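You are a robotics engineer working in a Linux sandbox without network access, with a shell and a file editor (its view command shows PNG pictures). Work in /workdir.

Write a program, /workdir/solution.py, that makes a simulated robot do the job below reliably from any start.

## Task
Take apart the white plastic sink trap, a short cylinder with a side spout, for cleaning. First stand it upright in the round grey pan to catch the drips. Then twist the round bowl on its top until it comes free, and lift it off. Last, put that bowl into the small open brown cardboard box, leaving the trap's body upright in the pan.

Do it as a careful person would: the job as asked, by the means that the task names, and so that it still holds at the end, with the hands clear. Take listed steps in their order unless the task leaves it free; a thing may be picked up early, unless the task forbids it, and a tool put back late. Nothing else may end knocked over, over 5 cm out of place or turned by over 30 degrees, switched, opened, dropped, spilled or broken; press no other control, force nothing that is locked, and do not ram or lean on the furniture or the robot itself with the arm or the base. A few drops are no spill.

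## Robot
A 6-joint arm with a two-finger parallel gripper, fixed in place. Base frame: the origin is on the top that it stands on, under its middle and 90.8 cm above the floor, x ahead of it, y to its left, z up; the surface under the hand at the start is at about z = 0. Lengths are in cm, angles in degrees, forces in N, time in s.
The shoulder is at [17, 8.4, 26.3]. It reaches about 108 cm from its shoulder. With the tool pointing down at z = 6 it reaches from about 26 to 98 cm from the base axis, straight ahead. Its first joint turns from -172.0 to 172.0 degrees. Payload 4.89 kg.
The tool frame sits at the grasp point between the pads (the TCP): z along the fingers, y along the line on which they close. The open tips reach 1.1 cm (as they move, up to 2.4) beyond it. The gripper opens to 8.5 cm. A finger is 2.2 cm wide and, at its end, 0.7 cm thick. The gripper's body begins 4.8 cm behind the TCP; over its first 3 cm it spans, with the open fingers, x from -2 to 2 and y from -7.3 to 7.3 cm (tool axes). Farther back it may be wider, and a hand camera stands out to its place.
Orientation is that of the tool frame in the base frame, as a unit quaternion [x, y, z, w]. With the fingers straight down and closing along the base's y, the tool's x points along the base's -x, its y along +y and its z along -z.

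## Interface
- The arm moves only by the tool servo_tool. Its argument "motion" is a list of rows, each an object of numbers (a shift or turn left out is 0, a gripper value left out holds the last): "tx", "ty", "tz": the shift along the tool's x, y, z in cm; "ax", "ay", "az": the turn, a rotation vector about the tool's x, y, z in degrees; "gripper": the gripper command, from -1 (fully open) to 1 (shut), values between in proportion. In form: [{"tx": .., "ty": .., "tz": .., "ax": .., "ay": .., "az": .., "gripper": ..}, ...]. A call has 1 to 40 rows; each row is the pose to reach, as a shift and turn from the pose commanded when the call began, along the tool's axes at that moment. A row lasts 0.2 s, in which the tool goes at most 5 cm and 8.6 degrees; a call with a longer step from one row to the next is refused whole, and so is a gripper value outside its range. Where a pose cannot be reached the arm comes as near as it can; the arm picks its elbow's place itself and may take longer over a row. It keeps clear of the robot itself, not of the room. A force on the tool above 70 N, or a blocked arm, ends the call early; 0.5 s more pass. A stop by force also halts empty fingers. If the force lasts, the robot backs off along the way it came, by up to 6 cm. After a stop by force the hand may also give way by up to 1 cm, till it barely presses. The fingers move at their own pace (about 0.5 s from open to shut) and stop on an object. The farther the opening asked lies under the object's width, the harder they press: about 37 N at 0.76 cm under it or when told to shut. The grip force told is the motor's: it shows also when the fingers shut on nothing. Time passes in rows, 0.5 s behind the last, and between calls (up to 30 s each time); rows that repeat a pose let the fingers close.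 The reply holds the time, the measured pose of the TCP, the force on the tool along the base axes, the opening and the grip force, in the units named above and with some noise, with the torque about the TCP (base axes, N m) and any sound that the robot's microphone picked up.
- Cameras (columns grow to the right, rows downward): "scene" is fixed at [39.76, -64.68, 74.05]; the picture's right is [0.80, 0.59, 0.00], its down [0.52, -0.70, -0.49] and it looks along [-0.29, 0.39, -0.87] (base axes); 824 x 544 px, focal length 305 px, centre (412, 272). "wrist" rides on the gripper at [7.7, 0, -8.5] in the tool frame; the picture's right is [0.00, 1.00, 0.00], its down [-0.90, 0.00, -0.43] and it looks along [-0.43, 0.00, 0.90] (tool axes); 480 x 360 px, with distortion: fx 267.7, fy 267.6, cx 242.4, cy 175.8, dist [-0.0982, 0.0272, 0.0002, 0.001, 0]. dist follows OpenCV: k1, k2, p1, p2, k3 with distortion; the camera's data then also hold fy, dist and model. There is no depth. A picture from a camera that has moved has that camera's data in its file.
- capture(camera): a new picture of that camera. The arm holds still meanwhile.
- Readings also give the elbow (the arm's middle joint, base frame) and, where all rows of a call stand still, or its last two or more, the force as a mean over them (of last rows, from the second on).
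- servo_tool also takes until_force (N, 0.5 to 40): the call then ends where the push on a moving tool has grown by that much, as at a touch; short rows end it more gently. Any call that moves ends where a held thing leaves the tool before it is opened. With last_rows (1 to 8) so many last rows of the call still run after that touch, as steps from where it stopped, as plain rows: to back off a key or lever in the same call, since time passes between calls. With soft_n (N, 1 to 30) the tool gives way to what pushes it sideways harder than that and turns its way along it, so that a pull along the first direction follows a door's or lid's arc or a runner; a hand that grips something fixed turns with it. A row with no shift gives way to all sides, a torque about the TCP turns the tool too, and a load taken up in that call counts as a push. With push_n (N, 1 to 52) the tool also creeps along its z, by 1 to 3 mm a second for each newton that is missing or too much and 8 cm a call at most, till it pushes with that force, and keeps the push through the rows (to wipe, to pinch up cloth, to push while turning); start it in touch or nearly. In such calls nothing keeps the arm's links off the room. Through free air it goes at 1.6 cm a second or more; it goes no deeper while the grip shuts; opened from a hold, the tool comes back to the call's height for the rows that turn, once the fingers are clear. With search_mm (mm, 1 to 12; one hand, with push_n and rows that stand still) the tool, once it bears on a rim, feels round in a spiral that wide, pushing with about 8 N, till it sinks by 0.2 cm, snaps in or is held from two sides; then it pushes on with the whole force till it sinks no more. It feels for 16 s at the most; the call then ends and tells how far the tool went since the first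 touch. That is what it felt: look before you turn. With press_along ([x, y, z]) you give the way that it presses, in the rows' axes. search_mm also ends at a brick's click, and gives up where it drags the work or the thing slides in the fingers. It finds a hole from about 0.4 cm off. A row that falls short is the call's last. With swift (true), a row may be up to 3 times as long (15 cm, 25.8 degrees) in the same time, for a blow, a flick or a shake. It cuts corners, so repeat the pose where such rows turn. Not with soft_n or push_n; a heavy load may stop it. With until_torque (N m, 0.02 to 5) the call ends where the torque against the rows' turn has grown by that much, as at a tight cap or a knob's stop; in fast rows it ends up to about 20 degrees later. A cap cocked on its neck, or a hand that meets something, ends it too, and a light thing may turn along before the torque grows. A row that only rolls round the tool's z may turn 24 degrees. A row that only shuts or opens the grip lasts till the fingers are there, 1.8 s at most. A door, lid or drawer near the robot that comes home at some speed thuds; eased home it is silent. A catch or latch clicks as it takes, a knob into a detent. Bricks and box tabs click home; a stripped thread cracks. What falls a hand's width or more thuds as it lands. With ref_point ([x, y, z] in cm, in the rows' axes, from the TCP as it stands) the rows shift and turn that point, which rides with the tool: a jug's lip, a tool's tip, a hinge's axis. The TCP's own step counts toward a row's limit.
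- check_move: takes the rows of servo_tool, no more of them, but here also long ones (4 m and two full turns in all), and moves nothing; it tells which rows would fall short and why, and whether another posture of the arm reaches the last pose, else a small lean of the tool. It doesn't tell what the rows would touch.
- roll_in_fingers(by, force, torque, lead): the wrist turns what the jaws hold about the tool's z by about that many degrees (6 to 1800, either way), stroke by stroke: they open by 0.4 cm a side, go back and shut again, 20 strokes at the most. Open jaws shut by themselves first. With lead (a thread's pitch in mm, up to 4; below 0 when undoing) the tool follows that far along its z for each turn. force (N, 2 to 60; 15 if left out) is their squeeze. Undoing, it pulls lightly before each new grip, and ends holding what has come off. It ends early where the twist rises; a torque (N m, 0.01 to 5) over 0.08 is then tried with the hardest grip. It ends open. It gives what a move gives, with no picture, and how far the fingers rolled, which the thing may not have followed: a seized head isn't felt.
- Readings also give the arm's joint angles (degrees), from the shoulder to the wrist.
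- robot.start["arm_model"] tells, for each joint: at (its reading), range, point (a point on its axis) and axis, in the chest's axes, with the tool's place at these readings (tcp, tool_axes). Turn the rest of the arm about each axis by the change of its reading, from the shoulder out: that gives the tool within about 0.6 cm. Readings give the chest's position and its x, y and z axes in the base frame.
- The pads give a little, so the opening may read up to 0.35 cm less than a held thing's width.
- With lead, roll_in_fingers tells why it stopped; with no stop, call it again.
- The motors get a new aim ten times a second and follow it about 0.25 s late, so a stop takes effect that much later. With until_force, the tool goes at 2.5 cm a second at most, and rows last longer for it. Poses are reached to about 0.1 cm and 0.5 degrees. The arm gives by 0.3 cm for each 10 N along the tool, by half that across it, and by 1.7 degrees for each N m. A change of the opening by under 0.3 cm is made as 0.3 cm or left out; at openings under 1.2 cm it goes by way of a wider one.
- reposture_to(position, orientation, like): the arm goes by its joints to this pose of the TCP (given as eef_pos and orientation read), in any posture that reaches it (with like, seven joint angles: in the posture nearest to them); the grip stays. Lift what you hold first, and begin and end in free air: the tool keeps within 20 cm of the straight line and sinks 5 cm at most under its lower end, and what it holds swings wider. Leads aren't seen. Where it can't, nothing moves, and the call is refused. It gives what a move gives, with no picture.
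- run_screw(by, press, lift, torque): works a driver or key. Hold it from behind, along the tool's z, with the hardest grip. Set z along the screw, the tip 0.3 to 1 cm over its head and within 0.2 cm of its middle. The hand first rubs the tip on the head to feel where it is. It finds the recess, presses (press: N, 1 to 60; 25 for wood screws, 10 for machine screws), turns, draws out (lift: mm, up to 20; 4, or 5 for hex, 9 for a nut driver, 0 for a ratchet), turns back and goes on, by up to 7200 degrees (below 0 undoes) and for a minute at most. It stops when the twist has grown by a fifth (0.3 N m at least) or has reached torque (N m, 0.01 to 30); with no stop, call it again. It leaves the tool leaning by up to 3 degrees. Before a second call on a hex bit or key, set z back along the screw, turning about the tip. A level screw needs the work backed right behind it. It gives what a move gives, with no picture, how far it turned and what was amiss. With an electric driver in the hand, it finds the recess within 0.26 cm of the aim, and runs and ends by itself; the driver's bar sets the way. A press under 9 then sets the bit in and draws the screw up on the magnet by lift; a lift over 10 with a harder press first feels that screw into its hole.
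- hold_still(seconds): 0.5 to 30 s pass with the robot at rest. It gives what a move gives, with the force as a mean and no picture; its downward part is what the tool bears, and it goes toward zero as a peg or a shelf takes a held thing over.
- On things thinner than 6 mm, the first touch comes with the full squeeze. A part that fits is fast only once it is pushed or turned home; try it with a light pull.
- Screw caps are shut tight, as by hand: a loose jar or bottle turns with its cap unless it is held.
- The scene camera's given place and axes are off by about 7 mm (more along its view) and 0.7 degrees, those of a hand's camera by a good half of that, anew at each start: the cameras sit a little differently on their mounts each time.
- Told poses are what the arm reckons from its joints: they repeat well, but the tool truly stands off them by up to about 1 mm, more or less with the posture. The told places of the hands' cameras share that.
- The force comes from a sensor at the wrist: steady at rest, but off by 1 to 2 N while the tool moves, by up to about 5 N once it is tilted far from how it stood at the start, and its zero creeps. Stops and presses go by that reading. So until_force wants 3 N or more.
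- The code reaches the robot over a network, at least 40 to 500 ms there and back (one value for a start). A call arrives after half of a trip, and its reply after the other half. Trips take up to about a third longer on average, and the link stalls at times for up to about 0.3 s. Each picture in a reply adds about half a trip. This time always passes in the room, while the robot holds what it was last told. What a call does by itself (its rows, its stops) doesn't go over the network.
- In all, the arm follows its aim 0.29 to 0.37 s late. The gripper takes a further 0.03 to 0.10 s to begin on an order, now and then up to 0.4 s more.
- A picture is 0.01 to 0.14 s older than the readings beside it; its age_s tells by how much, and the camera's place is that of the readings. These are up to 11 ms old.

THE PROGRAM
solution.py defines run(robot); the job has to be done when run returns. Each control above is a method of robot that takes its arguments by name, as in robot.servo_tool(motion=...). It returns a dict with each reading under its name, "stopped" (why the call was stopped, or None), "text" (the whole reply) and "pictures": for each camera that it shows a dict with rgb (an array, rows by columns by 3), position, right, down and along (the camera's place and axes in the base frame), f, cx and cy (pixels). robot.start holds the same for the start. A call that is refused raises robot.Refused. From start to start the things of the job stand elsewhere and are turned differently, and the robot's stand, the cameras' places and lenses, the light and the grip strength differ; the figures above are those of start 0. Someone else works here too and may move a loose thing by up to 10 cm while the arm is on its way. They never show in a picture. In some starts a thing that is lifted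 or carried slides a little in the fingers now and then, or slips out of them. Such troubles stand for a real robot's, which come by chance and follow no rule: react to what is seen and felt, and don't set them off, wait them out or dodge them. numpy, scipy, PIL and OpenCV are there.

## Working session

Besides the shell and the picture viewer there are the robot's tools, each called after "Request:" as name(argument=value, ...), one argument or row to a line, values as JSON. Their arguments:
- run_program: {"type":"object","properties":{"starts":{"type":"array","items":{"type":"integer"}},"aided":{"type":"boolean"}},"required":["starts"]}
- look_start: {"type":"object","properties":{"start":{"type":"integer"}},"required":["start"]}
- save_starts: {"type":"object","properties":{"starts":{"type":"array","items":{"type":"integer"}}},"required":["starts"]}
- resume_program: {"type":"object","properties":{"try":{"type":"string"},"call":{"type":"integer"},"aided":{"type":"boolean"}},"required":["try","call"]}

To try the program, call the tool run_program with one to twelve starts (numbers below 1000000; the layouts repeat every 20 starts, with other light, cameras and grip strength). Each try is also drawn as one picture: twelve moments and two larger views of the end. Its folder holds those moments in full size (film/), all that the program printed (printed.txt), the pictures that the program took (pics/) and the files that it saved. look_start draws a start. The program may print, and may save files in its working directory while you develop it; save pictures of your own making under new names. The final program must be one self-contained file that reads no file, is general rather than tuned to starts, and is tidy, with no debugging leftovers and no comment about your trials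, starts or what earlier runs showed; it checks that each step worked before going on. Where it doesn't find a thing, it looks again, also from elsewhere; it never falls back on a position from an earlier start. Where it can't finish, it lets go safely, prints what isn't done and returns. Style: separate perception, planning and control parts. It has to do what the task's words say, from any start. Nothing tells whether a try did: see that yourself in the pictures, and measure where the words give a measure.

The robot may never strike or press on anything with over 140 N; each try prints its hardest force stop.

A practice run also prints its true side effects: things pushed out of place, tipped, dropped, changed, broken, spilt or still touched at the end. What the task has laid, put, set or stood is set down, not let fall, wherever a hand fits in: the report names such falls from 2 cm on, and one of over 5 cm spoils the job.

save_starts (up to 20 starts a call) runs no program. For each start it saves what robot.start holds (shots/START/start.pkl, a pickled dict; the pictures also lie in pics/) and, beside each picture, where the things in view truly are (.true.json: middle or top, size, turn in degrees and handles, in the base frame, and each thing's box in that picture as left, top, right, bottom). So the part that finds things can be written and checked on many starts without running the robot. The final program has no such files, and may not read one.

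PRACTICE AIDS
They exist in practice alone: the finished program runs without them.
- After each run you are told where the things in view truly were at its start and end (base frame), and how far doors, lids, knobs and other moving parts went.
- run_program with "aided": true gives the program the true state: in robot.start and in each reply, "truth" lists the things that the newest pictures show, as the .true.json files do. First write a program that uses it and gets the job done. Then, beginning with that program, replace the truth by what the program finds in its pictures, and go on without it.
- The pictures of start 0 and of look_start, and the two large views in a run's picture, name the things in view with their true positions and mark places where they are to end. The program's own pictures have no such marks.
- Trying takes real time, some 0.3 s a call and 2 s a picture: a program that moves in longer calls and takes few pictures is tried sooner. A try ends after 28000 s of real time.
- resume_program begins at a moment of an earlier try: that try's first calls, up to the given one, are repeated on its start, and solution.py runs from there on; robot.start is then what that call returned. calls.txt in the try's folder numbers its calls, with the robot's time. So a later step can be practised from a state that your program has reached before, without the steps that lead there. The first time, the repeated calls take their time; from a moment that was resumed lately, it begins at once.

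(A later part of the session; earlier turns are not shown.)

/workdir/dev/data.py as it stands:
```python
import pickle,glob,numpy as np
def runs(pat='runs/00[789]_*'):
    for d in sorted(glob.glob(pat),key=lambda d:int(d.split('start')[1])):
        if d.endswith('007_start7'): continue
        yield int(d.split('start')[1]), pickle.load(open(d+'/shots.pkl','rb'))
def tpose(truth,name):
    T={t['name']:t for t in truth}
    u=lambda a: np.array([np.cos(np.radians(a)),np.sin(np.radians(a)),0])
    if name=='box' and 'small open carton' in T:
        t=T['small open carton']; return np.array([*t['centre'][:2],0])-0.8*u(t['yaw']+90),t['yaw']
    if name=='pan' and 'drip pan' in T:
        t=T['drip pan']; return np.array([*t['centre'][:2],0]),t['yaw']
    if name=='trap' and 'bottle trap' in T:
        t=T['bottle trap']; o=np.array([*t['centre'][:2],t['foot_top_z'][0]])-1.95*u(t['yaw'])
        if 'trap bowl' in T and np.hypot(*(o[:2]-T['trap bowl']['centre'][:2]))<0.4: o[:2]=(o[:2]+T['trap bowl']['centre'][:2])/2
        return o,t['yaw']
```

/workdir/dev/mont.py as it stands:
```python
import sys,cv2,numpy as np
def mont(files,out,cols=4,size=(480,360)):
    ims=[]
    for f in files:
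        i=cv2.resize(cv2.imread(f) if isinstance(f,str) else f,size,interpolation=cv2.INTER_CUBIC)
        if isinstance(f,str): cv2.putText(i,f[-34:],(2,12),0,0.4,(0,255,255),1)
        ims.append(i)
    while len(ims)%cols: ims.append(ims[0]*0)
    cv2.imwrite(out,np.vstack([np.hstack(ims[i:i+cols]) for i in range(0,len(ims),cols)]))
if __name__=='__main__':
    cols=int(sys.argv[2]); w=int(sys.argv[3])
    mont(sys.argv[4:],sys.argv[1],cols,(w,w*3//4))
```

```bash
cd /workdir && cat dev/trace.py dev/summ.py dev/ends.py dev/env.py; ls runs; ls runs/014* | head -30
```

```text
# ---- development tracer ----
import functools as _ft
_LOG = []
_ARM = []
def _fmt(x):
    if isinstance(x, Sought): return x.name
    if isinstance(x, Match): return f"M{x.score:.2f}@{_fmt(x.pose)}"
    if isinstance(x, Pose): return f"({x.origin[0]:.2f},{x.origin[1]:.2f},{x.origin[2]:.2f} y{x.yaw:.0f} t{x.tilt:.0f})"
    if isinstance(x, Aim): return f"A({x.point[0]:.2f},{x.point[1]:.2f},{x.point[2]:.2f} h{x.heading:.0f} l{x.lean:.0f})"
    if isinstance(x, (float, np.floating)): return f"{x:.2f}"
    if isinstance(x, np.ndarray): return str(x.round(1).tolist())
    if isinstance(x, (list, tuple)): return '[' + ' '.join(filter(None, map(_fmt, x))) + ']'
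    if isinstance(x, (bool, int, str, np.bool_)) or x is None: return str(x)
    return ''
def _state():
    r = _ARM[0].reading
    return f"{_fmt(_ARM[0].aim)} F{r['force']} Tz{r['ft_torque'][2]} w{r['grip_width']} g{r['finger_force']}"
def _wrap(owner, name, args=True, state=False, extra=None):
    f = owner[name] if isinstance(owner, dict) else getattr(owner, name)
    @_ft.wraps(f)
    def g(*a, **k):
        try: out = f(*a, **k)
        except Exception as e:
            _LOG.append(f"{_ARM[0].reading['time']:.0f} {name} RAISED {e!r} {_state()} {_ARM[0].reading.get('stopped')}"); raise
        _LOG.append(f"{_ARM[0].reading['time']:.0f} {name} {_fmt(a) if args else ''} -> {_fmt(out)} {_state() if state else ''} {extra(*a) if extra else ''}")
        return out
    if isinstance(owner, dict): owner[name] = g
    else: setattr(owner, name, g)
_init = Arm.__init__
def _arm_init(self, robot): _init(self, robot); _ARM[:] = [self]
Arm.__init__ = _arm_init
for _n in ('search', 'find_again'): _wrap(globals(), _n)
for _n in ('grip', 'lower', 'twist', 'stop_pressing', 'put_back'): _wrap(Arm, _n, state=True)
_wrap(Layout, 'enter', args=False, extra=lambda s, so, v, seeds: f"{so.name} {_fmt(s[so]) if so.name in s.sightings else ''} {_fmt([appraise(so, s[so], x) for x in v]) if so.name in s.sightings else ''} mount {s.mount.round(2)}")
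for _n in ('survey', 'stand_trap', 'free_bowl', 'box_bowl', 'leave_body'): _wrap(Job, _n, args=False, state=True)
_NPIC = [0]
_wv = Lookout.wrist_view
def _wrist_view(self):
    v = _wv(self); _NPIC[0] += 1; _LOG.append(f"   pic {_NPIC[0]} {_fmt(self.arm.aim)}"); return v
Lookout.wrist_view = _wrist_view
_run = run
def run(robot):
    _LOG.clear(); _NPIC[0] = 0
    try: _run(robot)
    finally: open('log.txt', 'w').write('\n'.join(_LOG) + '\n')
import sys,re,glob
for d in sorted(sum([glob.glob(f'/workdir/runs/{a}*') for a in sys.argv[1:]],[]),key=lambda d:(d.split('_')[0],int(d.split('start')[1]))):
    try: L=open(d+'/log.txt').read().split('\n')
    except FileNotFoundError: print(d,'no log'); continue
    ent=[]; fa=[]; tw=[]; lo=[]; ex=[]; g=''
    for l in L:
        if 'RAISED' in l:
            if re.match(r'\d+ (survey|stand_trap|free_bowl|box_bowl|leave_body) ',l): ex.append(re.sub(r' F\[.*','',l.replace('RAISED ',''))[:130])
        elif ' enter ' in l:
            m=re.search(r'-> (\w+)\s+(\w+) (\(.*?\))? ?\[?([\d. ]*)',l); sc=[float(x) for x in m[4].split()]
            ent.append(m[2][:3]+(f'{sum(sc)/len(sc)*100:.0f}' if m[1]=='True' else 'X'))
        elif ' find_again ' in l: fa.append(re.search(r'M0?\.?(\d+)',l)[1])
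        elif ' twist ' in l:
            m=re.search(r'\[([\d.]+) \d+ ([\d.]+)\] -> (-?[\d.]+).* w([\d.]+) g([\d.]+)',l)
            if float(m[1])==0: tw.append(f'|P{float(m[2]):.0f}')
            else: tw.append(f'{float(m[3])*100:.0f}'+('w' if float(m[4])>7.15 else ''))
            g=g or m[5]
        elif ' lower ' in l: lo.append(re.search(r'None A\([^,]*,[^,]*,([\d.]+)',l)[1])
    print(d.split('/')[-1],'g'+g,' '.join(ent),'; last',' '.join(fa),'; tw',' '.join(tw),'; z',' '.join(lo))
    for e in ex: print('     ',e)
import sys,glob,re; sys.path.insert(0,'/workdir/dev')
from mont import mont
fs=[]
for d in sorted(sum([glob.glob(f'/workdir/runs/{a}*') for a in sys.argv[1:]],[]),key=lambda d:(d.split('_')[0],int(d.split('start')[1]))):
    P=sorted(glob.glob(d+'/pics/*wrist.png')); fs+=[P[-4],P[-2]]
mont(fs,'/tmp/m.png',6,(240,180))
import sys,glob; sys.path.insert(0,'/workdir/dev')
for f in sorted(glob.glob('/workdir/src/p*.py')): exec(open(f).read())
from data import *
from mont import mont
np.set_printoptions(linewidth=200,suppress=True)
def tool_of(s): return Pose(np.array(s['pos'],float),Rotation.from_quat(s['quat']).as_matrix())
def mkview(s,m,load=None):
    return View(s['pic'],m,hand_cover(tool_of(s),s['width'],load) if s['cam']=='wrist' else ())
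def draw(v,rgb,items,k=1,text=''):
    im=cv2.resize(np.ascontiguousarray(rgb[...,::-1]),None,fx=k,fy=k,interpolation=cv2.INTER_CUBIC)
    cs,_=cv2.findContours((v.open<.5).astype(np.uint8),cv2.RETR_LIST,cv2.CHAIN_APPROX_SIMPLE); cv2.drawContours(im,[c*k for c in cs],-1,(0,0,255),1)
    for sh,p in items:
        for q in v.trace(sh,p)[1]: cv2.circle(im,tuple(np.round((q+.5)*k-.5).astype(int)),1,(0,255,0),-1)
    cv2.putText(im,text,(4,16),0,0.5,(0,255,255),1)
    return im
002_start0
003_start0
004_start0
005_start0
006_start0
007_start0
007_start1
007_start7
008_start10
008_start2
008_start3
008_start4
008_start5
008_start6
008_start7
008_start8
008_start9
009_start11
009_start12
009_start13
009_start14
009_start15
009_start16
009_start17
009_start18
009_start19
010_start16
012_start3
013_start13
013_start16
013_start18
013_start19
013_start4
013_start7
014_start100
014_start101
014_start102
014_start105
014_start106
014_start108
014_start109
014_start110
014_start111
014_start112
014_start114
014_start115
runs/014_start100:
calls.txt
film
film.png
log.txt
pics
printed.txt
solution.py

runs/014_start101:
calls.txt
film
film.png
log.txt
pics
printed.txt
solution.py

runs/014_start102:
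calls.txt
film
film.png
log.txt
pics
printed.txt
solution.py

runs/014_start105:
calls.txt
film
```

View /workdir/start0/pics/000_scene.png

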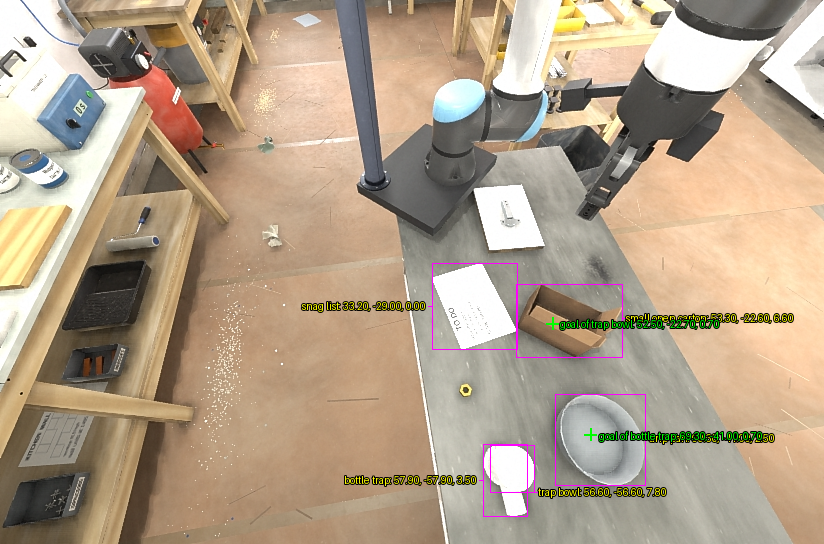

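Request:
run_program(
  starts=[203,204,207,213,216,217,218,219,220,221,222,225],
)

```text
start 203: the program ran to its end; ended at 202 s after 88 calls; force stops 0; side effects: none; picture: runs/015_start203/film.png
truly, at the start (base frame, cm): bottle trap middle [58.0, -57.9, 3.5], turned -45.0 degrees; drip pan middle [69.3, -41.0, 2.5], turned -45.0 degrees; trap bowl middle [56.6, -56.5, 7.8], turned -45.0 degrees; small open carton middle [47.9, -10.8, 6.6], turned 136.0 degrees
truly, at the end (base frame, cm): bottle trap middle [70.3, -39.7, 3.9], turned -11.0 degrees; drip pan middle [69.4, -40.9, 2.5], turned -44.0 degrees; trap bowl middle [48.8, -10.6, 3.6], turned 180.0 degrees; small open carton middle [47.9, -10.8, 6.6], turned 136.0 degrees; line laser switch middle [83.9, -65.7, 10.8], turned to -0.0 degrees (shut 0.0, open 50.0); line laser middle [84.9, -63.6, 5.0], turned 155.0 degrees; brass nut middle [43.2, -48.8, 0.7], turned -45.0 degrees; snag list middle [33.2, -29.0, 0.0], its own corners [[46.1, -28.8, 0.0], [28.9, -16.8, 0.1], [20.3, -29.1, 0.0], [37.5, -41.1, 0.0]], 100% lying open
truly, parts that move: hinge adjusting screw turns from 0 (shut) to 360 (open) degrees: -0 at the start, -0 to -0 on the way, -0 at the end; line laser switch turns from 0 (shut) to 50 (open) degrees: -0 at the start, -0 to -0 on the way, -0 at the end
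Done: the bowl is in the box, and the body stands upright in the pan.

start 204: the program ran to its end; ended at 213 s after 89 calls; force stops 0; side effects: none; picture: runs/015_start204/film.png
truly, at the start (base frame, cm): bottle trap middle [58.0, -57.9, 3.5], turned -45.0 degrees; drip pan middle [69.3, -41.0, 2.5], turned -45.0 degrees; trap bowl middle [56.6, -56.5, 7.8], turned -45.0 degrees; small open carton middle [52.9, -12.6, 6.6], turned -168.0 degrees; hinge plate middle [54.6, -14.9, 0.9], turned -167.0 degrees; hinge plate middle [52.5, -8.9, 0.9], turned -169.0 degrees; snag list middle [33.2, -29.0, 0.0], its own corners [[46.1, -28.8, 0.0], [28.9, -16.8, 0.1], [20.3, -29.1, 0.0], [37.5, -41.1, 0.0]], 100% lying open
truly, at the end (base frame, cm): bottle trap middle [70.5, -39.2, 3.9], turned -15.0 degrees; drip pan middle [69.5, -40.8, 2.5], turned -43.0 degrees; trap bowl middle [53.1, -11.7, 3.6], turned 163.0 degrees; small open carton middle [52.9, -12.6, 6.6], turned -168.0 degrees; line laser switch middle [83.9, -65.7, 10.8], turned to -0.0 degrees (shut 0.0, open 50.0); brass nut middle [43.2, -48.8, 0.7], turned -45.0 degrees; line laser middle [84.9, -63.6, 5.0], turned 155.0 degrees; snag list middle [33.2, -29.0, 0.0], its own corners [[46.1, -28.8, 0.0], [28.9, -16.8, 0.1], [20.3, -29.1, 0.0], [37.5, -41.1, 0.0]], 100% lying open
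truly, parts that move: hinge adjusting screw turns from 0 (shut) to 360 (open) degrees: -0 at the start, -0 to -0 on the way, -0 at the end; line laser switch turns from 0 (shut) to 50 (open) degrees: -0 at the start, -0 to -0 on the way, -0 at the end
Done: the bowl is in the box, and the body stands upright in the pan.

start 207: the program ran to its end; ended at 201 s after 87 calls; force stops 0; side effects: none; picture: runs/015_start207/film.png
truly, at the start (base frame, cm): bottle trap middle [82.0, 0.0, 3.5], turned 0.0 degrees; drip pan middle [78.0, 20.0, 2.5], turned 0.0 degrees; trap bowl middle [80.0, 0.0, 7.8], turned 0.0 degrees; small open carton middle [70.8, 45.5, 6.6], turned 80.0 degrees
truly, at the end (base frame, cm): bottle trap middle [78.2, 21.7, 3.9], turned 21.0 degrees; drip pan middle [78.0, 20.0, 2.5], turned 0.0 degrees; trap bowl middle [71.8, 44.8, 3.6], turned -173.0 degrees; small open carton middle [70.9, 45.5, 6.6], turned 80.0 degrees; line laser switch middle [105.8, 12.8, 10.8], turned to -0.0 degrees (shut 0.0, open 50.0); line laser middle [105.0, 15.0, 5.0], turned -160.0 degrees; brass nut middle [65.0, -4.0, 0.7], turned 0.0 degrees; snag list middle [44.0, 3.0, 0.0], its own corners [[53.0, 12.2, 0.0], [32.4, 8.6, 0.1], [35.0, -6.2, 0.0], [55.6, -2.6, 0.0]], 100% lying open
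truly, parts that move: line laser switch turns from 0 (shut) to 50 (open) degrees: -0 at the start, -0 to -0 on the way, -0 at the end; top narrow island unit drawer slides from 0 (shut) to 475 (open) mm: 0 at the start, 0 to 0 on the way, 0 at the end; island cupboard door turns from 0 (shut) to 108 (open) degrees: 0 at the start, 0 to 0 on the way, 0 at the end
Done: the bowl is in the box, and the body stands upright in the pan.

start 213: the program ran to its end; ended at 230 s after 90 calls; force stops 0; side effects: none; picture: runs/015_start213/film.png
truly, at the start (base frame, cm): bottle trap middle [58.0, -57.9, 3.5], turned -45.0 degrees; drip pan middle [69.3, -41.0, 2.5], turned -45.0 degrees; trap bowl middle [56.6, -56.5, 7.8], turned -45.0 degrees; small open carton middle [64.4, -18.1, 6.6], turned -30.0 degrees; snag list middle [33.2, -29.0, 0.0], its own corners [[46.1, -28.8, 0.0], [28.9, -16.8, 0.1], [20.3, -29.1, 0.0], [37.5, -41.1, 0.0]], 100% lying open; hinge plate middle [62.2, -21.1, 0.9], turned -31.0 degrees; hinge plate middle [64.7, -15.3, 0.9], turned -29.0 degrees
truly, at the end (base frame, cm): bottle trap middle [70.0, -39.5, 3.9], turned 0.0 degrees; drip pan middle [69.4, -40.9, 2.5], turned -44.0 degrees; trap bowl middle [63.7, -18.6, 3.6], turned 171.0 degrees; small open carton middle [64.5, -18.1, 6.6], turned -30.0 degrees; line laser switch middle [83.9, -65.7, 10.8], turned to -0.0 degrees (shut 0.0, open 50.0); line laser middle [84.9, -63.6, 5.0], turned 155.0 degrees; brass nut middle [43.2, -48.8, 0.7], turned -45.0 degrees; snag list middle [33.2, -29.0, 0.0], its own corners [[46.1, -28.8, 0.0], [28.9, -16.8, 0.1], [20.3, -29.1, 0.0], [37.5, -41.1, 0.0]], 100% lying open
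truly, parts that move: line laser switch turns from 0 (shut) to 50 (open) degrees: -0 at the start, -0 to -0 on the way, -0 at the end; hinge adjusting screw turns from 0 (shut) to 360 (open) degrees: -0 at the start, -0 to -0 on the way, -0 at the end
Done: the bowl is in the box, and the body stands upright in the pan.

start 216: the program ran to its end; ended at 193 s after 88 calls; force stops 0; side effects: none; picture: runs/015_start216/film.png
truly, at the start (base frame, cm): bottle trap middle [58.0, -57.9, 3.5], turned -45.0 degrees; drip pan middle [69.3, -41.0, 2.5], turned -45.0 degrees; trap bowl middle [56.6, -56.5, 7.8], turned -45.0 degrees; small open carton middle [47.1, -10.2, 6.6], turned 54.0 degrees; hinge plate middle [49.9, -12.7, 0.9], turned 52.0 degrees; hinge plate middle [44.3, -9.6, 0.9], turned 54.0 degrees
truly, at the end (base frame, cm): bottle trap middle [70.4, -40.1, 3.9], turned -23.0 degrees; drip pan middle [69.3, -41.0, 2.5], turned -45.0 degrees; trap bowl middle [47.6, -11.2, 3.6], turned 150.0 degrees; small open carton middle [47.1, -10.2, 6.6], turned 54.0 degrees; line laser switch middle [83.9, -65.7, 10.8], turned to -0.0 degrees (shut 0.0, open 50.0); line laser middle [84.9, -63.6, 5.0], turned 155.0 degrees; brass nut middle [43.2, -48.8, 0.7], turned -45.0 degrees; snag list middle [33.2, -29.0, 0.0], its own corners [[46.1, -28.8, 0.0], [28.9, -16.8, 0.1], [20.3, -29.1, 0.0], [37.5, -41.1, 0.0]], 100% lying open
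truly, parts that move: hinge adjusting screw turns from 0 (shut) to 360 (open) degrees: -0 at the start, -0 to -0 on the way, -0 at the end; line laser switch turns from 0 (shut) to 50 (open) degrees: -0 at the start, -0 to -0 on the way, -0 at the end
Done: the bowl is in the box, and the body stands upright in the pan.

start 217: the program ran to its end; ended at 183 s after 90 calls; force stops 0; side effects: none; picture: runs/015_start217/film.png
truly, at the start (base frame, cm): bottle trap middle [57.9, -57.9, 3.5], turned -45.0 degrees; drip pan middle [69.3, -41.0, 2.5], turned -45.0 degrees; trap bowl middle [56.6, -56.6, 7.8], turned -45.0 degrees; small open carton middle [50.3, -20.4, 6.6], turned 138.0 degrees
truly, at the end (base frame, cm): bottle trap middle [70.6, -39.1, 3.9], turned -6.0 degrees; drip pan middle [69.8, -40.6, 2.5], turned -40.0 degrees; trap bowl middle [51.3, -20.0, 3.6], turned 128.0 degrees; small open carton middle [50.3, -20.4, 6.6], turned 138.0 degrees; hinge plate middle [49.4, -23.1, 0.9], turned 138.0 degrees; line laser switch middle [83.9, -65.8, 10.8], turned to -0.0 degrees (shut 0.0, open 50.0); line laser middle [84.9, -63.6, 5.0], turned 155.0 degrees; brass nut middle [43.1, -48.8, 0.7], turned -45.0 degrees; snag list middle [33.2, -29.0, 0.0], its own corners [[46.1, -28.9, 0.0], [28.9, -16.8, 0.1], [20.3, -29.1, 0.0], [37.5, -41.2, 0.0]], 100% lying open
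truly, parts that move: line laser switch turns from 0 (shut) to 50 (open) degrees: -0 at the start, -0 to -0 on the way, -0 at the end
Done: the bowl is in the box, and the body stands upright in the pan.

start 218: the program ran to its end; ended at 227 s after 88 calls; force stops 0; side effects: none; picture: runs/015_start218/film.png
truly, at the start (base frame, cm): bottle trap middle [57.9, -57.9, 3.5], turned -45.0 degrees; drip pan middle [69.3, -41.0, 2.5], turned -45.0 degrees; trap bowl middle [56.6, -56.6, 7.8], turned -45.0 degrees; small open carton middle [56.1, -18.3, 6.6], turned -67.0 degrees; snag list middle [33.2, -29.0, 0.0], its own corners [[46.1, -28.9, 0.0], [28.9, -16.8, 0.1], [20.3, -29.1, 0.0], [37.5, -41.2, 0.0]], 100% lying open; brass nut middle [43.1, -48.8, 0.7], turned -45.0 degrees; hinge plate middle [52.5, -19.4, 0.9], turned -68.0 degrees
truly, at the end (base frame, cm): bottle trap middle [70.9, -39.4, 3.9], turned -27.0 degrees; drip pan middle [69.5, -41.1, 2.5], turned -45.0 degrees; trap bowl middle [55.2, -18.2, 3.6], turned 147.0 degrees; small open carton middle [56.1, -18.3, 6.6], turned -67.0 degrees; line laser switch middle [83.9, -65.8, 10.8], turned to -0.0 degrees (shut 0.0, open 50.0); brass nut middle [43.1, -48.8, 0.7], turned -45.0 degrees; line laser middle [84.9, -63.6, 5.0], turned 155.0 degrees; snag list middle [33.2, -29.0, 0.0], its own corners [[46.1, -28.9, 0.0], [28.9, -16.8, 0.1], [20.3, -29.1, 0.0], [37.5, -41.2, 0.0]], 100% lying open
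truly, parts that move: hinge adjusting screw turns from 0 (shut) to 360 (open) degrees: -0 at the start, -0 to -0 on the way, -0 at the end; line laser switch turns from 0 (shut) to 50 (open) degrees: -0 at the start, -0 to -0 on the way, -0 at the end
Done: the bowl is in the box, and the body stands upright in the pan.

start 219: the program ran to its end; ended at 183 s after 88 calls; force stops 0; side effects: none; picture: runs/015_start219/film.png
truly, at the start (base frame, cm): bottle trap middle [82.0, 0.0, 3.5], turned 0.0 degrees; drip pan middle [78.0, 20.0, 2.5], turned 0.0 degrees; trap bowl middle [80.0, 0.0, 7.8], turned 0.0 degrees; small open carton middle [64.0, 37.8, 6.6], turned 71.0 degrees; snag list middle [44.0, 3.0, 0.0], its own corners [[53.0, 12.2, 0.0], [32.4, 8.6, 0.1], [35.0, -6.2, 0.0], [55.6, -2.6, 0.0]], 100% lying open; brass nut middle [65.0, -4.0, 0.7], turned 0.0 degrees
truly, at the end (base frame, cm): bottle trap middle [77.8, 21.8, 3.9], turned 19.0 degrees; drip pan middle [78.0, 20.0, 2.5], turned 0.0 degrees; trap bowl middle [64.4, 37.1, 3.6], turned -168.0 degrees; small open carton middle [64.0, 37.8, 6.6], turned 71.0 degrees; hinge plate middle [67.4, 36.3, 0.9], turned 70.0 degrees; hinge plate middle [61.2, 37.6, 0.9], turned 71.0 degrees; line laser switch middle [105.8, 12.8, 10.8], turned to -0.0 degrees (shut 0.0, open 50.0); line laser middle [105.0, 15.0, 5.0], turned -160.0 degrees; brass nut middle [65.0, -4.0, 0.7], turned 0.0 degrees; snag list middle [44.0, 3.0, 0.0], its own corners [[53.0, 12.2, 0.0], [32.4, 8.6, 0.1], [35.0, -6.2, 0.0], [55.6, -2.6, 0.0]], 100% lying open
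truly, parts that move: line laser switch turns from 0 (shut) to 50 (open) degrees: -0 at the start, -0 to -0 on the way, -0 at the end; top narrow island unit drawer slides from 0 (shut) to 475 (open) mm: 0 at the start, 0 to 0 on the way, 0 at the end
Done: the bowl is in the box, and the body stands upright in the pan.

start 220: the program ran to its end; ended at 180 s after 88 calls; force stops 0; side effects: none; picture: runs/015_start220/film.png
truly, at the start (base frame, cm): bottle trap middle [58.0, -57.9, 3.5], turned -45.0 degrees; drip pan middle [69.3, -41.0, 2.5], turned -45.0 degrees; trap bowl middle [56.6, -56.5, 7.8], turned -45.0 degrees; small open carton middle [53.3, -22.6, 6.6], turned -84.0 degrees
truly, at the end (base frame, cm): bottle trap middle [70.2, -40.0, 3.9], turned -26.0 degrees; drip pan middle [69.3, -41.0, 2.5], turned -45.0 degrees; trap bowl middle [52.5, -22.2, 3.6], turned 141.0 degrees; small open carton middle [53.3, -22.6, 6.6], turned -84.0 degrees; brass nut middle [43.2, -48.8, 0.7], turned -45.0 degrees; line laser middle [84.9, -63.6, 5.0], turned 155.0 degrees; snag list middle [33.2, -29.0, 0.0], its own corners [[46.1, -28.8, 0.0], [28.9, -16.8, 0.1], [20.3, -29.1, 0.0], [37.5, -41.1, 0.0]], 100% lying open
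truly, parts that move: line laser switch turns from 0 (shut) to 50 (open) degrees: -0 at the start, -0 to -0 on the way, -0 at the end
Done: the bowl is in the box, and the body stands upright in the pan.

start 221: the program ran to its end; ended at 213 s after 90 calls; force stops 0; side effects: none; picture: runs/015_start221/film.png
truly, at the start (base frame, cm): bottle trap middle [58.0, -57.9, 3.5], turned -45.0 degrees; drip pan middle [69.3, -41.0, 2.5], turned -45.0 degrees; trap bowl middle [56.6, -56.5, 7.8], turned -45.0 degrees; small open carton middle [63.1, -26.5, 6.6], turned 139.0 degrees; brass nut middle [43.2, -48.8, 0.7], turned -45.0 degrees
truly, at the end (base frame, cm): bottle trap middle [71.3, -40.9, 3.9], turned -70.0 degrees; drip pan middle [69.4, -41.1, 2.5], turned -45.0 degrees; trap bowl middle [64.0, -26.1, 3.6], turned 72.0 degrees; small open carton middle [63.1, -26.4, 6.6], turned 139.0 degrees; hinge plate middle [62.3, -29.2, 0.9], turned 139.0 degrees; hinge plate middle [65.9, -24.0, 0.9], turned 138.0 degrees; line laser switch middle [83.9, -65.7, 10.8], turned to -0.0 degrees (shut 0.0, open 50.0); line laser middle [84.9, -63.6, 5.0], turned 155.0 degrees; brass nut middle [43.2, -48.8, 0.7], turned -45.0 degrees
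truly, parts that move: line laser switch turns from 0 (shut) to 50 (open) degrees: -0 at the start, -0 to -0 on the way, -0 at the end
Done: the bowl is in the box, and the body stands upright in the pan.

start 222: the program ran to its end; ended at 181 s after 91 calls; force stops 0; side effects: none; picture: runs/015_start222/film.png
truly, at the start (base frame, cm): bottle trap middle [58.0, -57.9, 3.5], turned -45.0 degrees; drip pan middle [69.3, -41.0, 2.5], turned -45.0 degrees; trap bowl middle [56.6, -56.5, 7.8], turned -45.0 degrees; small open carton middle [44.3, -14.2, 6.6], turned 78.0 degrees
truly, at the end (base frame, cm): bottle trap middle [70.3, -39.5, 3.9], turned -7.0 degrees; drip pan middle [69.5, -40.7, 2.5], turned -42.0 degrees; trap bowl middle [45.1, -14.7, 3.6], turned 168.0 degrees; small open carton middle [44.3, -14.2, 6.6], turned 78.0 degrees; line laser switch middle [83.9, -65.7, 10.8], turned to -0.0 degrees (shut 0.0, open 50.0); line laser middle [84.9, -63.6, 5.0], turned 155.0 degrees; brass nut middle [43.2, -48.8, 0.7], turned -45.0 degrees; snag list middle [33.2, -29.0, 0.0], its own corners [[46.1, -28.8, 0.0], [28.9, -16.8, 0.1], [20.3, -29.1, 0.0], [37.5, -41.1, 0.0]], 100% lying open
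truly, parts that move: hinge adjusting screw turns from 0 (shut) to 360 (open) degrees: -0 at the start, -0 to -0 on the way, -0 at the end; line laser switch turns from 0 (shut) to 50 (open) degrees: -0 at the start, -0 to -0 on the way, -0 at the end
Done: the bowl is in the box, and the body stands upright in the pan.

start 225: the program ran to its end; ended at 225 s after 104 calls; force stops 0; side effects: none; picture: runs/015_start225/film.png
truly, at the start (base frame, cm): bottle trap middle [58.0, -57.9, 3.5], turned -45.0 degrees; drip pan middle [69.3, -41.0, 2.5], turned -45.0 degrees; trap bowl middle [56.6, -56.5, 7.8], turned -45.0 degrees; small open carton middle [57.1, -0.8, 6.6], turned 146.0 degrees; hinge plate middle [59.6, 2.1, 0.9], turned 145.0 degrees; hinge plate middle [56.7, -3.5, 0.9], turned 146.0 degrees
truly, at the end (base frame, cm): bottle trap middle [70.2, -39.7, 3.9], turned -11.0 degrees; drip pan middle [69.3, -41.0, 2.5], turned -45.0 degrees; small open carton middle [57.1, -0.8, 6.6], turned 146.0 degrees; line laser switch middle [83.9, -65.7, 10.8], turned to -0.0 degrees (shut 0.0, open 50.0); line laser middle [84.9, -63.6, 5.0], turned 155.0 degrees; brass nut middle [43.2, -48.8, 0.7], turned -45.0 degrees; snag list middle [33.2, -29.0, 0.0], its own corners [[46.1, -28.8, 0.0], [28.9, -16.8, 0.1], [20.3, -29.1, 0.0], [37.5, -41.1, 0.0]], 100% lying open
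truly, parts that move: hinge adjusting screw turns from 0 (shut) to 360 (open) degrees: -0 at the start, -0 to -0 on the way, -0 at the end; line laser switch turns from 0 (shut) to 50 (open) degrees: -0 at the start, -0 to -0 on the way, -0 at the end
Mishap: the load slipped out of the fingers.
Done: the bowl is in the box, and the body stands upright in the pan.
```

```bash
cd /workdir && OMP_NUM_THREADS=1 python dev/summ.py 015 && python dev/ends.py 015 && grep -v "pic\|twist" runs/015_start225/log.txt | cut -c1-220 | tail -50
```

```text
015_start203 g21.7 box67 pan87 tra94 tra91 pan79 bod92 pan85 ; last 86 84 56 78 92 56 59 ; tw |P32 29 34 44 27 7 6 |P14 5 5 4 |P14 5 7 5 ; z 7.81 4.54
015_start204 g22.6 box63 pan85 tra95 tra90 pan81 bod89 pan82 ; last 89 87 60 87 95 52 64 ; tw |P33 36 33 40 19 9 |P14 7 7 8 6 |P14 7 8 12 ; z 7.83 4.47
015_start207 g28.1 box59 pan80 tra93 tra88 pan70 bod87 pan76 ; last 88 71 56 80 81 53 47 ; tw |P41 47 38 18 7 |P14 4 4 1 5 |P14 6 9 9 ; z 7.74 4.46
015_start213 g28.8 box70 pan85 tra93 tra89 pan79 bod90 pan82 ; last 90 87 63 84 82 58 64 ; tw |P43 47 46 46 33 8 10 |P14 8 7 8 8 |P14 9 11 11 ; z 7.81 4.54
015_start216 g38.9 box60 pan83 tra92 tra89 pan73 bod87 pan79 ; last 88 86 61 83 82 51 52 ; tw |P50 26 26 12 -0 |P14 8 7 5 7 |P14 6 8 10 ; z 7.81 4.63
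015_start217 g30.6 box65 pan83 tra93 tra90 pan76 bod88 pan78 ; last 88 83 58 71 84 57 59 ; tw |P46 47 38 19 13 |P14 7 9 8 9 |P14 7 7 7 ; z 7.78 5.57
015_start218 g35.3 box64 pan85 tra94 tra90 pan79 bod88 pan81 ; last 87 84 52 79 80 55 62 ; tw |P50 49 26 11 14 |P14 9 8 9 11 |P14 9 10 9 ; z 7.78 4.56
015_start219 g32.6 box58 pan80 tra91 tra87 pan73 bod86 pan78 ; last 84 72 59 82 84 53 52 ; tw |P48 49 35 15 10 |P14 6 7 7 7 |P14 6 9 11 ; z 7.79 4.55
015_start220 g30.8 box63 pan85 tra93 tra90 pan79 bod89 pan82 ; last 93 87 58 84 81 54 58 ; tw |P46 45 36 15 9 |P14 7 7 8 7 |P14 6 9 9 ; z 7.65 4.56
015_start221 g39.6 box70 pan86 tra95 tra90 pan77 bod89 pan79 ; last 89 80 59 83 90 60 66 ; tw |P50 46 26 12 13 |P14 9 8 7 9 |P14 7 7 12 ; z 7.88 4.53
015_start222 g25.0 box54 pan86 tra94 tra90 pan80 bod90 pan81 ; last 87 86 53 81 85 54 55 ; tw |P37 42 41 45 29 10 11 |P14 9 9 8 8 |P14 7 7 7 ; z 7.84 4.61
015_start225 g20.5 box62 pan85 tra94 tra95 tra90 pan77 bod88 pan81 ; last 86 87 84 51 78 90 53 57 ; tw |P30 32 31 41 25 7 8 |P14 6 8 6 |P14 5 8 8 ; z 7.74 4.93
      58 stand_trap Mishap('the load slipped out of the fingers') A(56.53,-56.55,14.74 h-45 l0)
19 enter  -> True  box (57.38,-0.19,0.00 y146 t0) [0.70 0.62 0.54] mount [-0.04  0.14  0.66  0.05 -0.06 -0.02]
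19 search [pan] -> [M0.70@(69.13,-41.30,0.00 y0 t0) M0.31@(29.58,-4.89,0.00 y0 t0)]  
25 search [pan [69.1, -41.3, 0.0] 14.00] -> [M0.74@(69.37,-40.91,0.00 y0 t0)]  
29 search [pan [69.4, -40.9, 0.0] 14.00] -> [M0.75@(69.31,-40.88,0.00 y0 t0)]  
32 search [pan [69.3, -40.9, 0.0] 14.00] -> [M0.71@(69.12,-41.11,0.00 y0 t0)]  
32 enter  -> True  pan (69.23,-41.02,0.00 y0 t0) [0.75 0.86 0.94] mount [-0.09  0.14  1.09  0.05  0.06 -0.01]
32 search [trap] -> [M0.95@(56.70,-56.98,0.00 y-45 t0) M0.69@(56.66,-56.94,0.00 y5 t0) M0.69@(56.67,-56.94,0.00 y61 t0)]  
38 search [trap [56.7, -57.0, 0.0] 14.00] -> [M0.95@(56.52,-56.58,0.00 y-46 t0) M0.72@(56.53,-56.56,0.00 y29 t0) M0.72@(56.53,-56.55,0.00 y70 t0)]  
41 search [trap [56.5, -56.6, 0.0] 14.00] -> [M0.97@(56.49,-56.60,0.00 y-45 t0) M0.69@(56.49,-56.60,0.00 y-107 t0) M0.63@(56.50,-56.60,-0.00 y-150 t0)]  
45 search [trap [56.5, -56.6, 0.0] 14.00] -> [M0.92@(56.48,-56.57,0.00 y-45 t0) M0.66@(56.48,-56.56,0.00 y-134 t0) M0.61@(56.47,-56.56,0.00 y169 t0)]  
45 enter  -> True  trap (56.51,-56.57,0.00 y-45 t0) [0.95 0.95 0.92] mount [-0.08  0.15  1.09  0.09  0.06 -0.03]
45 survey  -> None A(57.90,-55.40,24.72 h-138 l-0) F[0.1, 0.0, 0.0] Tz0.0 w8.53 g0.1 
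50 find_again [(56.51,-56.57,0.00 y-45 t0)] -> M0.86@(56.49,-56.57,0.00 y-45 t0)  
56 grip [A(56.47,-56.57,7.35 h-45 l0) (56.49,-56.57,0.00 y-45 t0) 6.82] -> None A(56.54,-56.53,7.35 h-45 l0) F[0.0, -0.3, 0.4] Tz-0.02 w6.8 g19.5 
58 stand_trap RAISED Mishap('the load slipped out of the fingers') A(56.53,-56.55,14.74 h-45 l0) F[-0.5, -0.1, -0.9] Tz0.0 w2.11 g1.5 stopped in row 7: the held thing left the tool; the commanded pose is now the measured
64 search [trap [56.5, -56.5, 0.0] 14.00] -> [M0.97@(54.56,-54.62,0.00 y-41 t0) M0.71@(54.56,-54.61,0.00 y49 t0) M0.66@(54.56,-54.61,0.00 y96 t0)]  
68 search [trap [54.6, -54.6, 0.0] 14.00] -> [M0.96@(54.53,-54.58,0.00 y-41 t0) M0.71@(54.52,-54.57,0.00 y-103 t0) M0.68@(54.53,-54.58,0.00 y6 t0)]  
71 search [trap [54.6, -54.6, 0.0] 14.00] -> [M0.92@(54.56,-54.59,0.00 y-41 t0) M0.66@(54.54,-54.58,0.00 y-169 t0) M0.64@(54.54,-54.58,0.00 y-108 t0)]  
71 enter  -> True  trap (54.56,-54.60,-0.04 y-41 t0) [0.96 0.97 0.92] mount [-0.05  0.11  1.09  0.01 -0.01 -0.05]
76 find_again [(54.56,-54.60,-0.04 y-41 t0)] -> M0.87@(54.56,-54.58,-0.04 y-41 t0)  
82 grip [A(54.55,-54.59,7.31 h-41 l0) (54.56,-54.58,-0.04 y-41 t0) 6.82] -> None A(54.60,-54.60,7.32 h-41 l0) F[-0.1, 0.1, 0.4] Tz0.01 w6.8 g19.7 
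86 find_again [(69.23,-41.02,0.00 y0 t0)] -> M0.84@(69.26,-41.01,0.00 y0 t0)  
91 lower [A(68.51,-39.14,7.76 h-43 l0)] -> None A(68.55,-39.22,7.74 h-43 l0) F[-0.1, -0.2, -1.4] Tz0.03 w6.8 g19.5 
96 search [trap [68.5, -39.1, 0.0] 14.00] -> [M0.82@(68.41,-39.34,0.00 y-42 t0) M0.63@(68.37,-39.31,0.00 y-117 t0) M0.60@(68.38,-39.33,0.00 y-176 t0)]  
100 search [trap [68.4, -39.3, 0.0] 14.00] -> [M0.86@(68.61,-39.35,0.00 y-43 t0) M0.68@(68.60,-39.34,0.00 y23 t0) M0.58@(68.63,-39.30,0.00 y-123 t0)]  
104 search [trap [68.6, -39.4, 0.0] 14.00] -> [M0.90@(68.60,-39.12,0.00 y-44 t0) M0.72@(68.57,-39.08,0.00 y26 t0) M0.64@(68.59,-39.10,0.00 y86 t0)]  
104 enter  -> True  trap (68.50,-39.22,0.34 y-43 t0) [0.86 0.88 0.95] mount [-0.09  0.2   1.08  0.2   0.06 -0.03]
104 enter  -> True  pan (69.22,-40.99,0.00 y0 t0) [0.71 0.80 0.81] mount [-0.07  0.24  1.14  0.28  0.01  0.  ]
104 stand_trap  -> None A(67.11,-40.38,24.72 h37 l-0) F[-0.2, -0.1, 0.1] Tz0.02 w8.53 g0.0 
114 find_again [(68.50,-39.22,6.10 y0 t0)] -> M0.51@(68.51,-39.33,6.10 y0 t0)  
120 grip [A(68.51,-39.33,7.95 h-197 l0) (68.51,-39.33,6.10 y0 t0) 6.82] -> None A(68.53,-39.28,8.02 h-197 l0) F[-0.1, -0.6, 0.3] Tz0.02 w6.8 g19.5 
138 stop_pressing [] -> None A(68.49,-39.29,7.65 h125 l0) F[0.5, -0.8, 0.3] Tz0.02 w6.83 g19.6 
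153 find_again [(68.49,-39.29,6.10 y0 t0)] -> M0.78@(68.41,-39.29,6.10 y0 t0)  
159 grip [A(68.41,-39.29,7.95 h-197 l0) (68.41,-39.29,6.10 y0 t0) 6.82] -> None A(68.38,-39.30,8.00 h-197 l0) F[-0.3, -0.5, 0.6] Tz0.01 w6.97 g19.5 
167 stop_pressing [] -> None A(68.38,-39.30,7.80 h52 l-0) F[0.5, -0.7, 0.2] Tz0.0 w6.97 g19.1 
179 find_again [(68.38,-39.30,6.10 y0 t0)] -> M0.90@(68.18,-39.27,6.10 y0 t0)  
185 grip [A(68.18,-39.27,9.50 h-211 l0) (68.18,-39.27,6.10 y0 t0) 6.82] -> None A(68.18,-39.30,9.54 h-211 l-0) F[-0.3, -0.4, 0.5] Tz0.02 w6.94 g19.3 
188 search [body [68.2, -39.3, 0.4] 3.00] -> [M0.91@(68.17,-39.34,0.40 y-11 t0) M0.55@(67.46,-42.45,3.81 y-11 t90) M0.54@(68.20,-39.36,0.40 y148 t0)]  
188 free_bowl  -> None A(68.17,-39.27,19.27 h-211 l-0) F[0.2, -0.2, -1.1] Tz0.01 w6.94 g19.2 
200 find_again [(57.52,-0.12,0.00 y146 t0)] -> M0.53@(57.59,-0.07,0.00 y146 t0)  
206 lower [A(57.86,-0.39,3.45 h146 l0)] -> None A(57.92,-0.40,4.93 h146 l0) F[-0.3, -0.4, 1.5] Tz0.03 w6.8 g17.6 
213 search [bowl [57.9, -0.4, 1.0] 3.00] -> [M0.75@(57.91,-0.45,1.00 y3 t0) M0.45@(59.87,-1.74,4.41 y135 t90) M0.32@(55.75,-0.25,4.41 y-3 t90)]  
213 find_again [(57.52,-0.12,0.00 y146 t0)] -> M0.57@(57.59,-0.06,0.00 y146 t0)  
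213 box_bowl  -> None A(57.79,-0.30,21.94 h146 l-0) F[0.4, -0.4, -0.4] Tz0.0 w8.53 g0.1 
217 search [body [68.5, -39.2, 0.0] 14.00] -> [M0.91@(68.36,-39.28,0.00 y-12 t0) M0.67@(68.33,-39.27,0.00 y33 t0) M0.64@(68.33,-39.24,0.00 y-95 t0)]  
221 search [body [68.4, -39.3, 0.0] 14.00] -> [M0.89@(68.34,-39.48,0.00 y-11 t0) M0.63@(68.30,-39.49,0.00 y33 t0) M0.61@(68.30,-39.49,-0.00 y-76 t0)]  
225 search [body [68.4, -39.3, 0.0] 14.00] -> [M0.83@(68.15,-39.53,0.00 y-11 t0) M0.49@(68.09,-39.54,0.00 y42 t0) M0.47@(68.12,-39.53,0.00 y-65 t0)]  
225 enter  -> True  body (68.22,-39.43,0.34 y-11 t1) [0.89 0.89 0.86] mount [-0.06  0.24  1.13  0.29 -0.01 -0.02]
225 enter  -> True  pan (69.21,-40.99,0.00 y0 t0) [0.89 0.84 0.71] mount [-0.06  0.22  1.12  0.27 -0.02  0.01]
225 leave_body  -> None A(69.29,-37.74,22.03 h-123 l-0) F[-0.4, -0.8, 0.2] Tz0.03 w8.53 g0.0 
```

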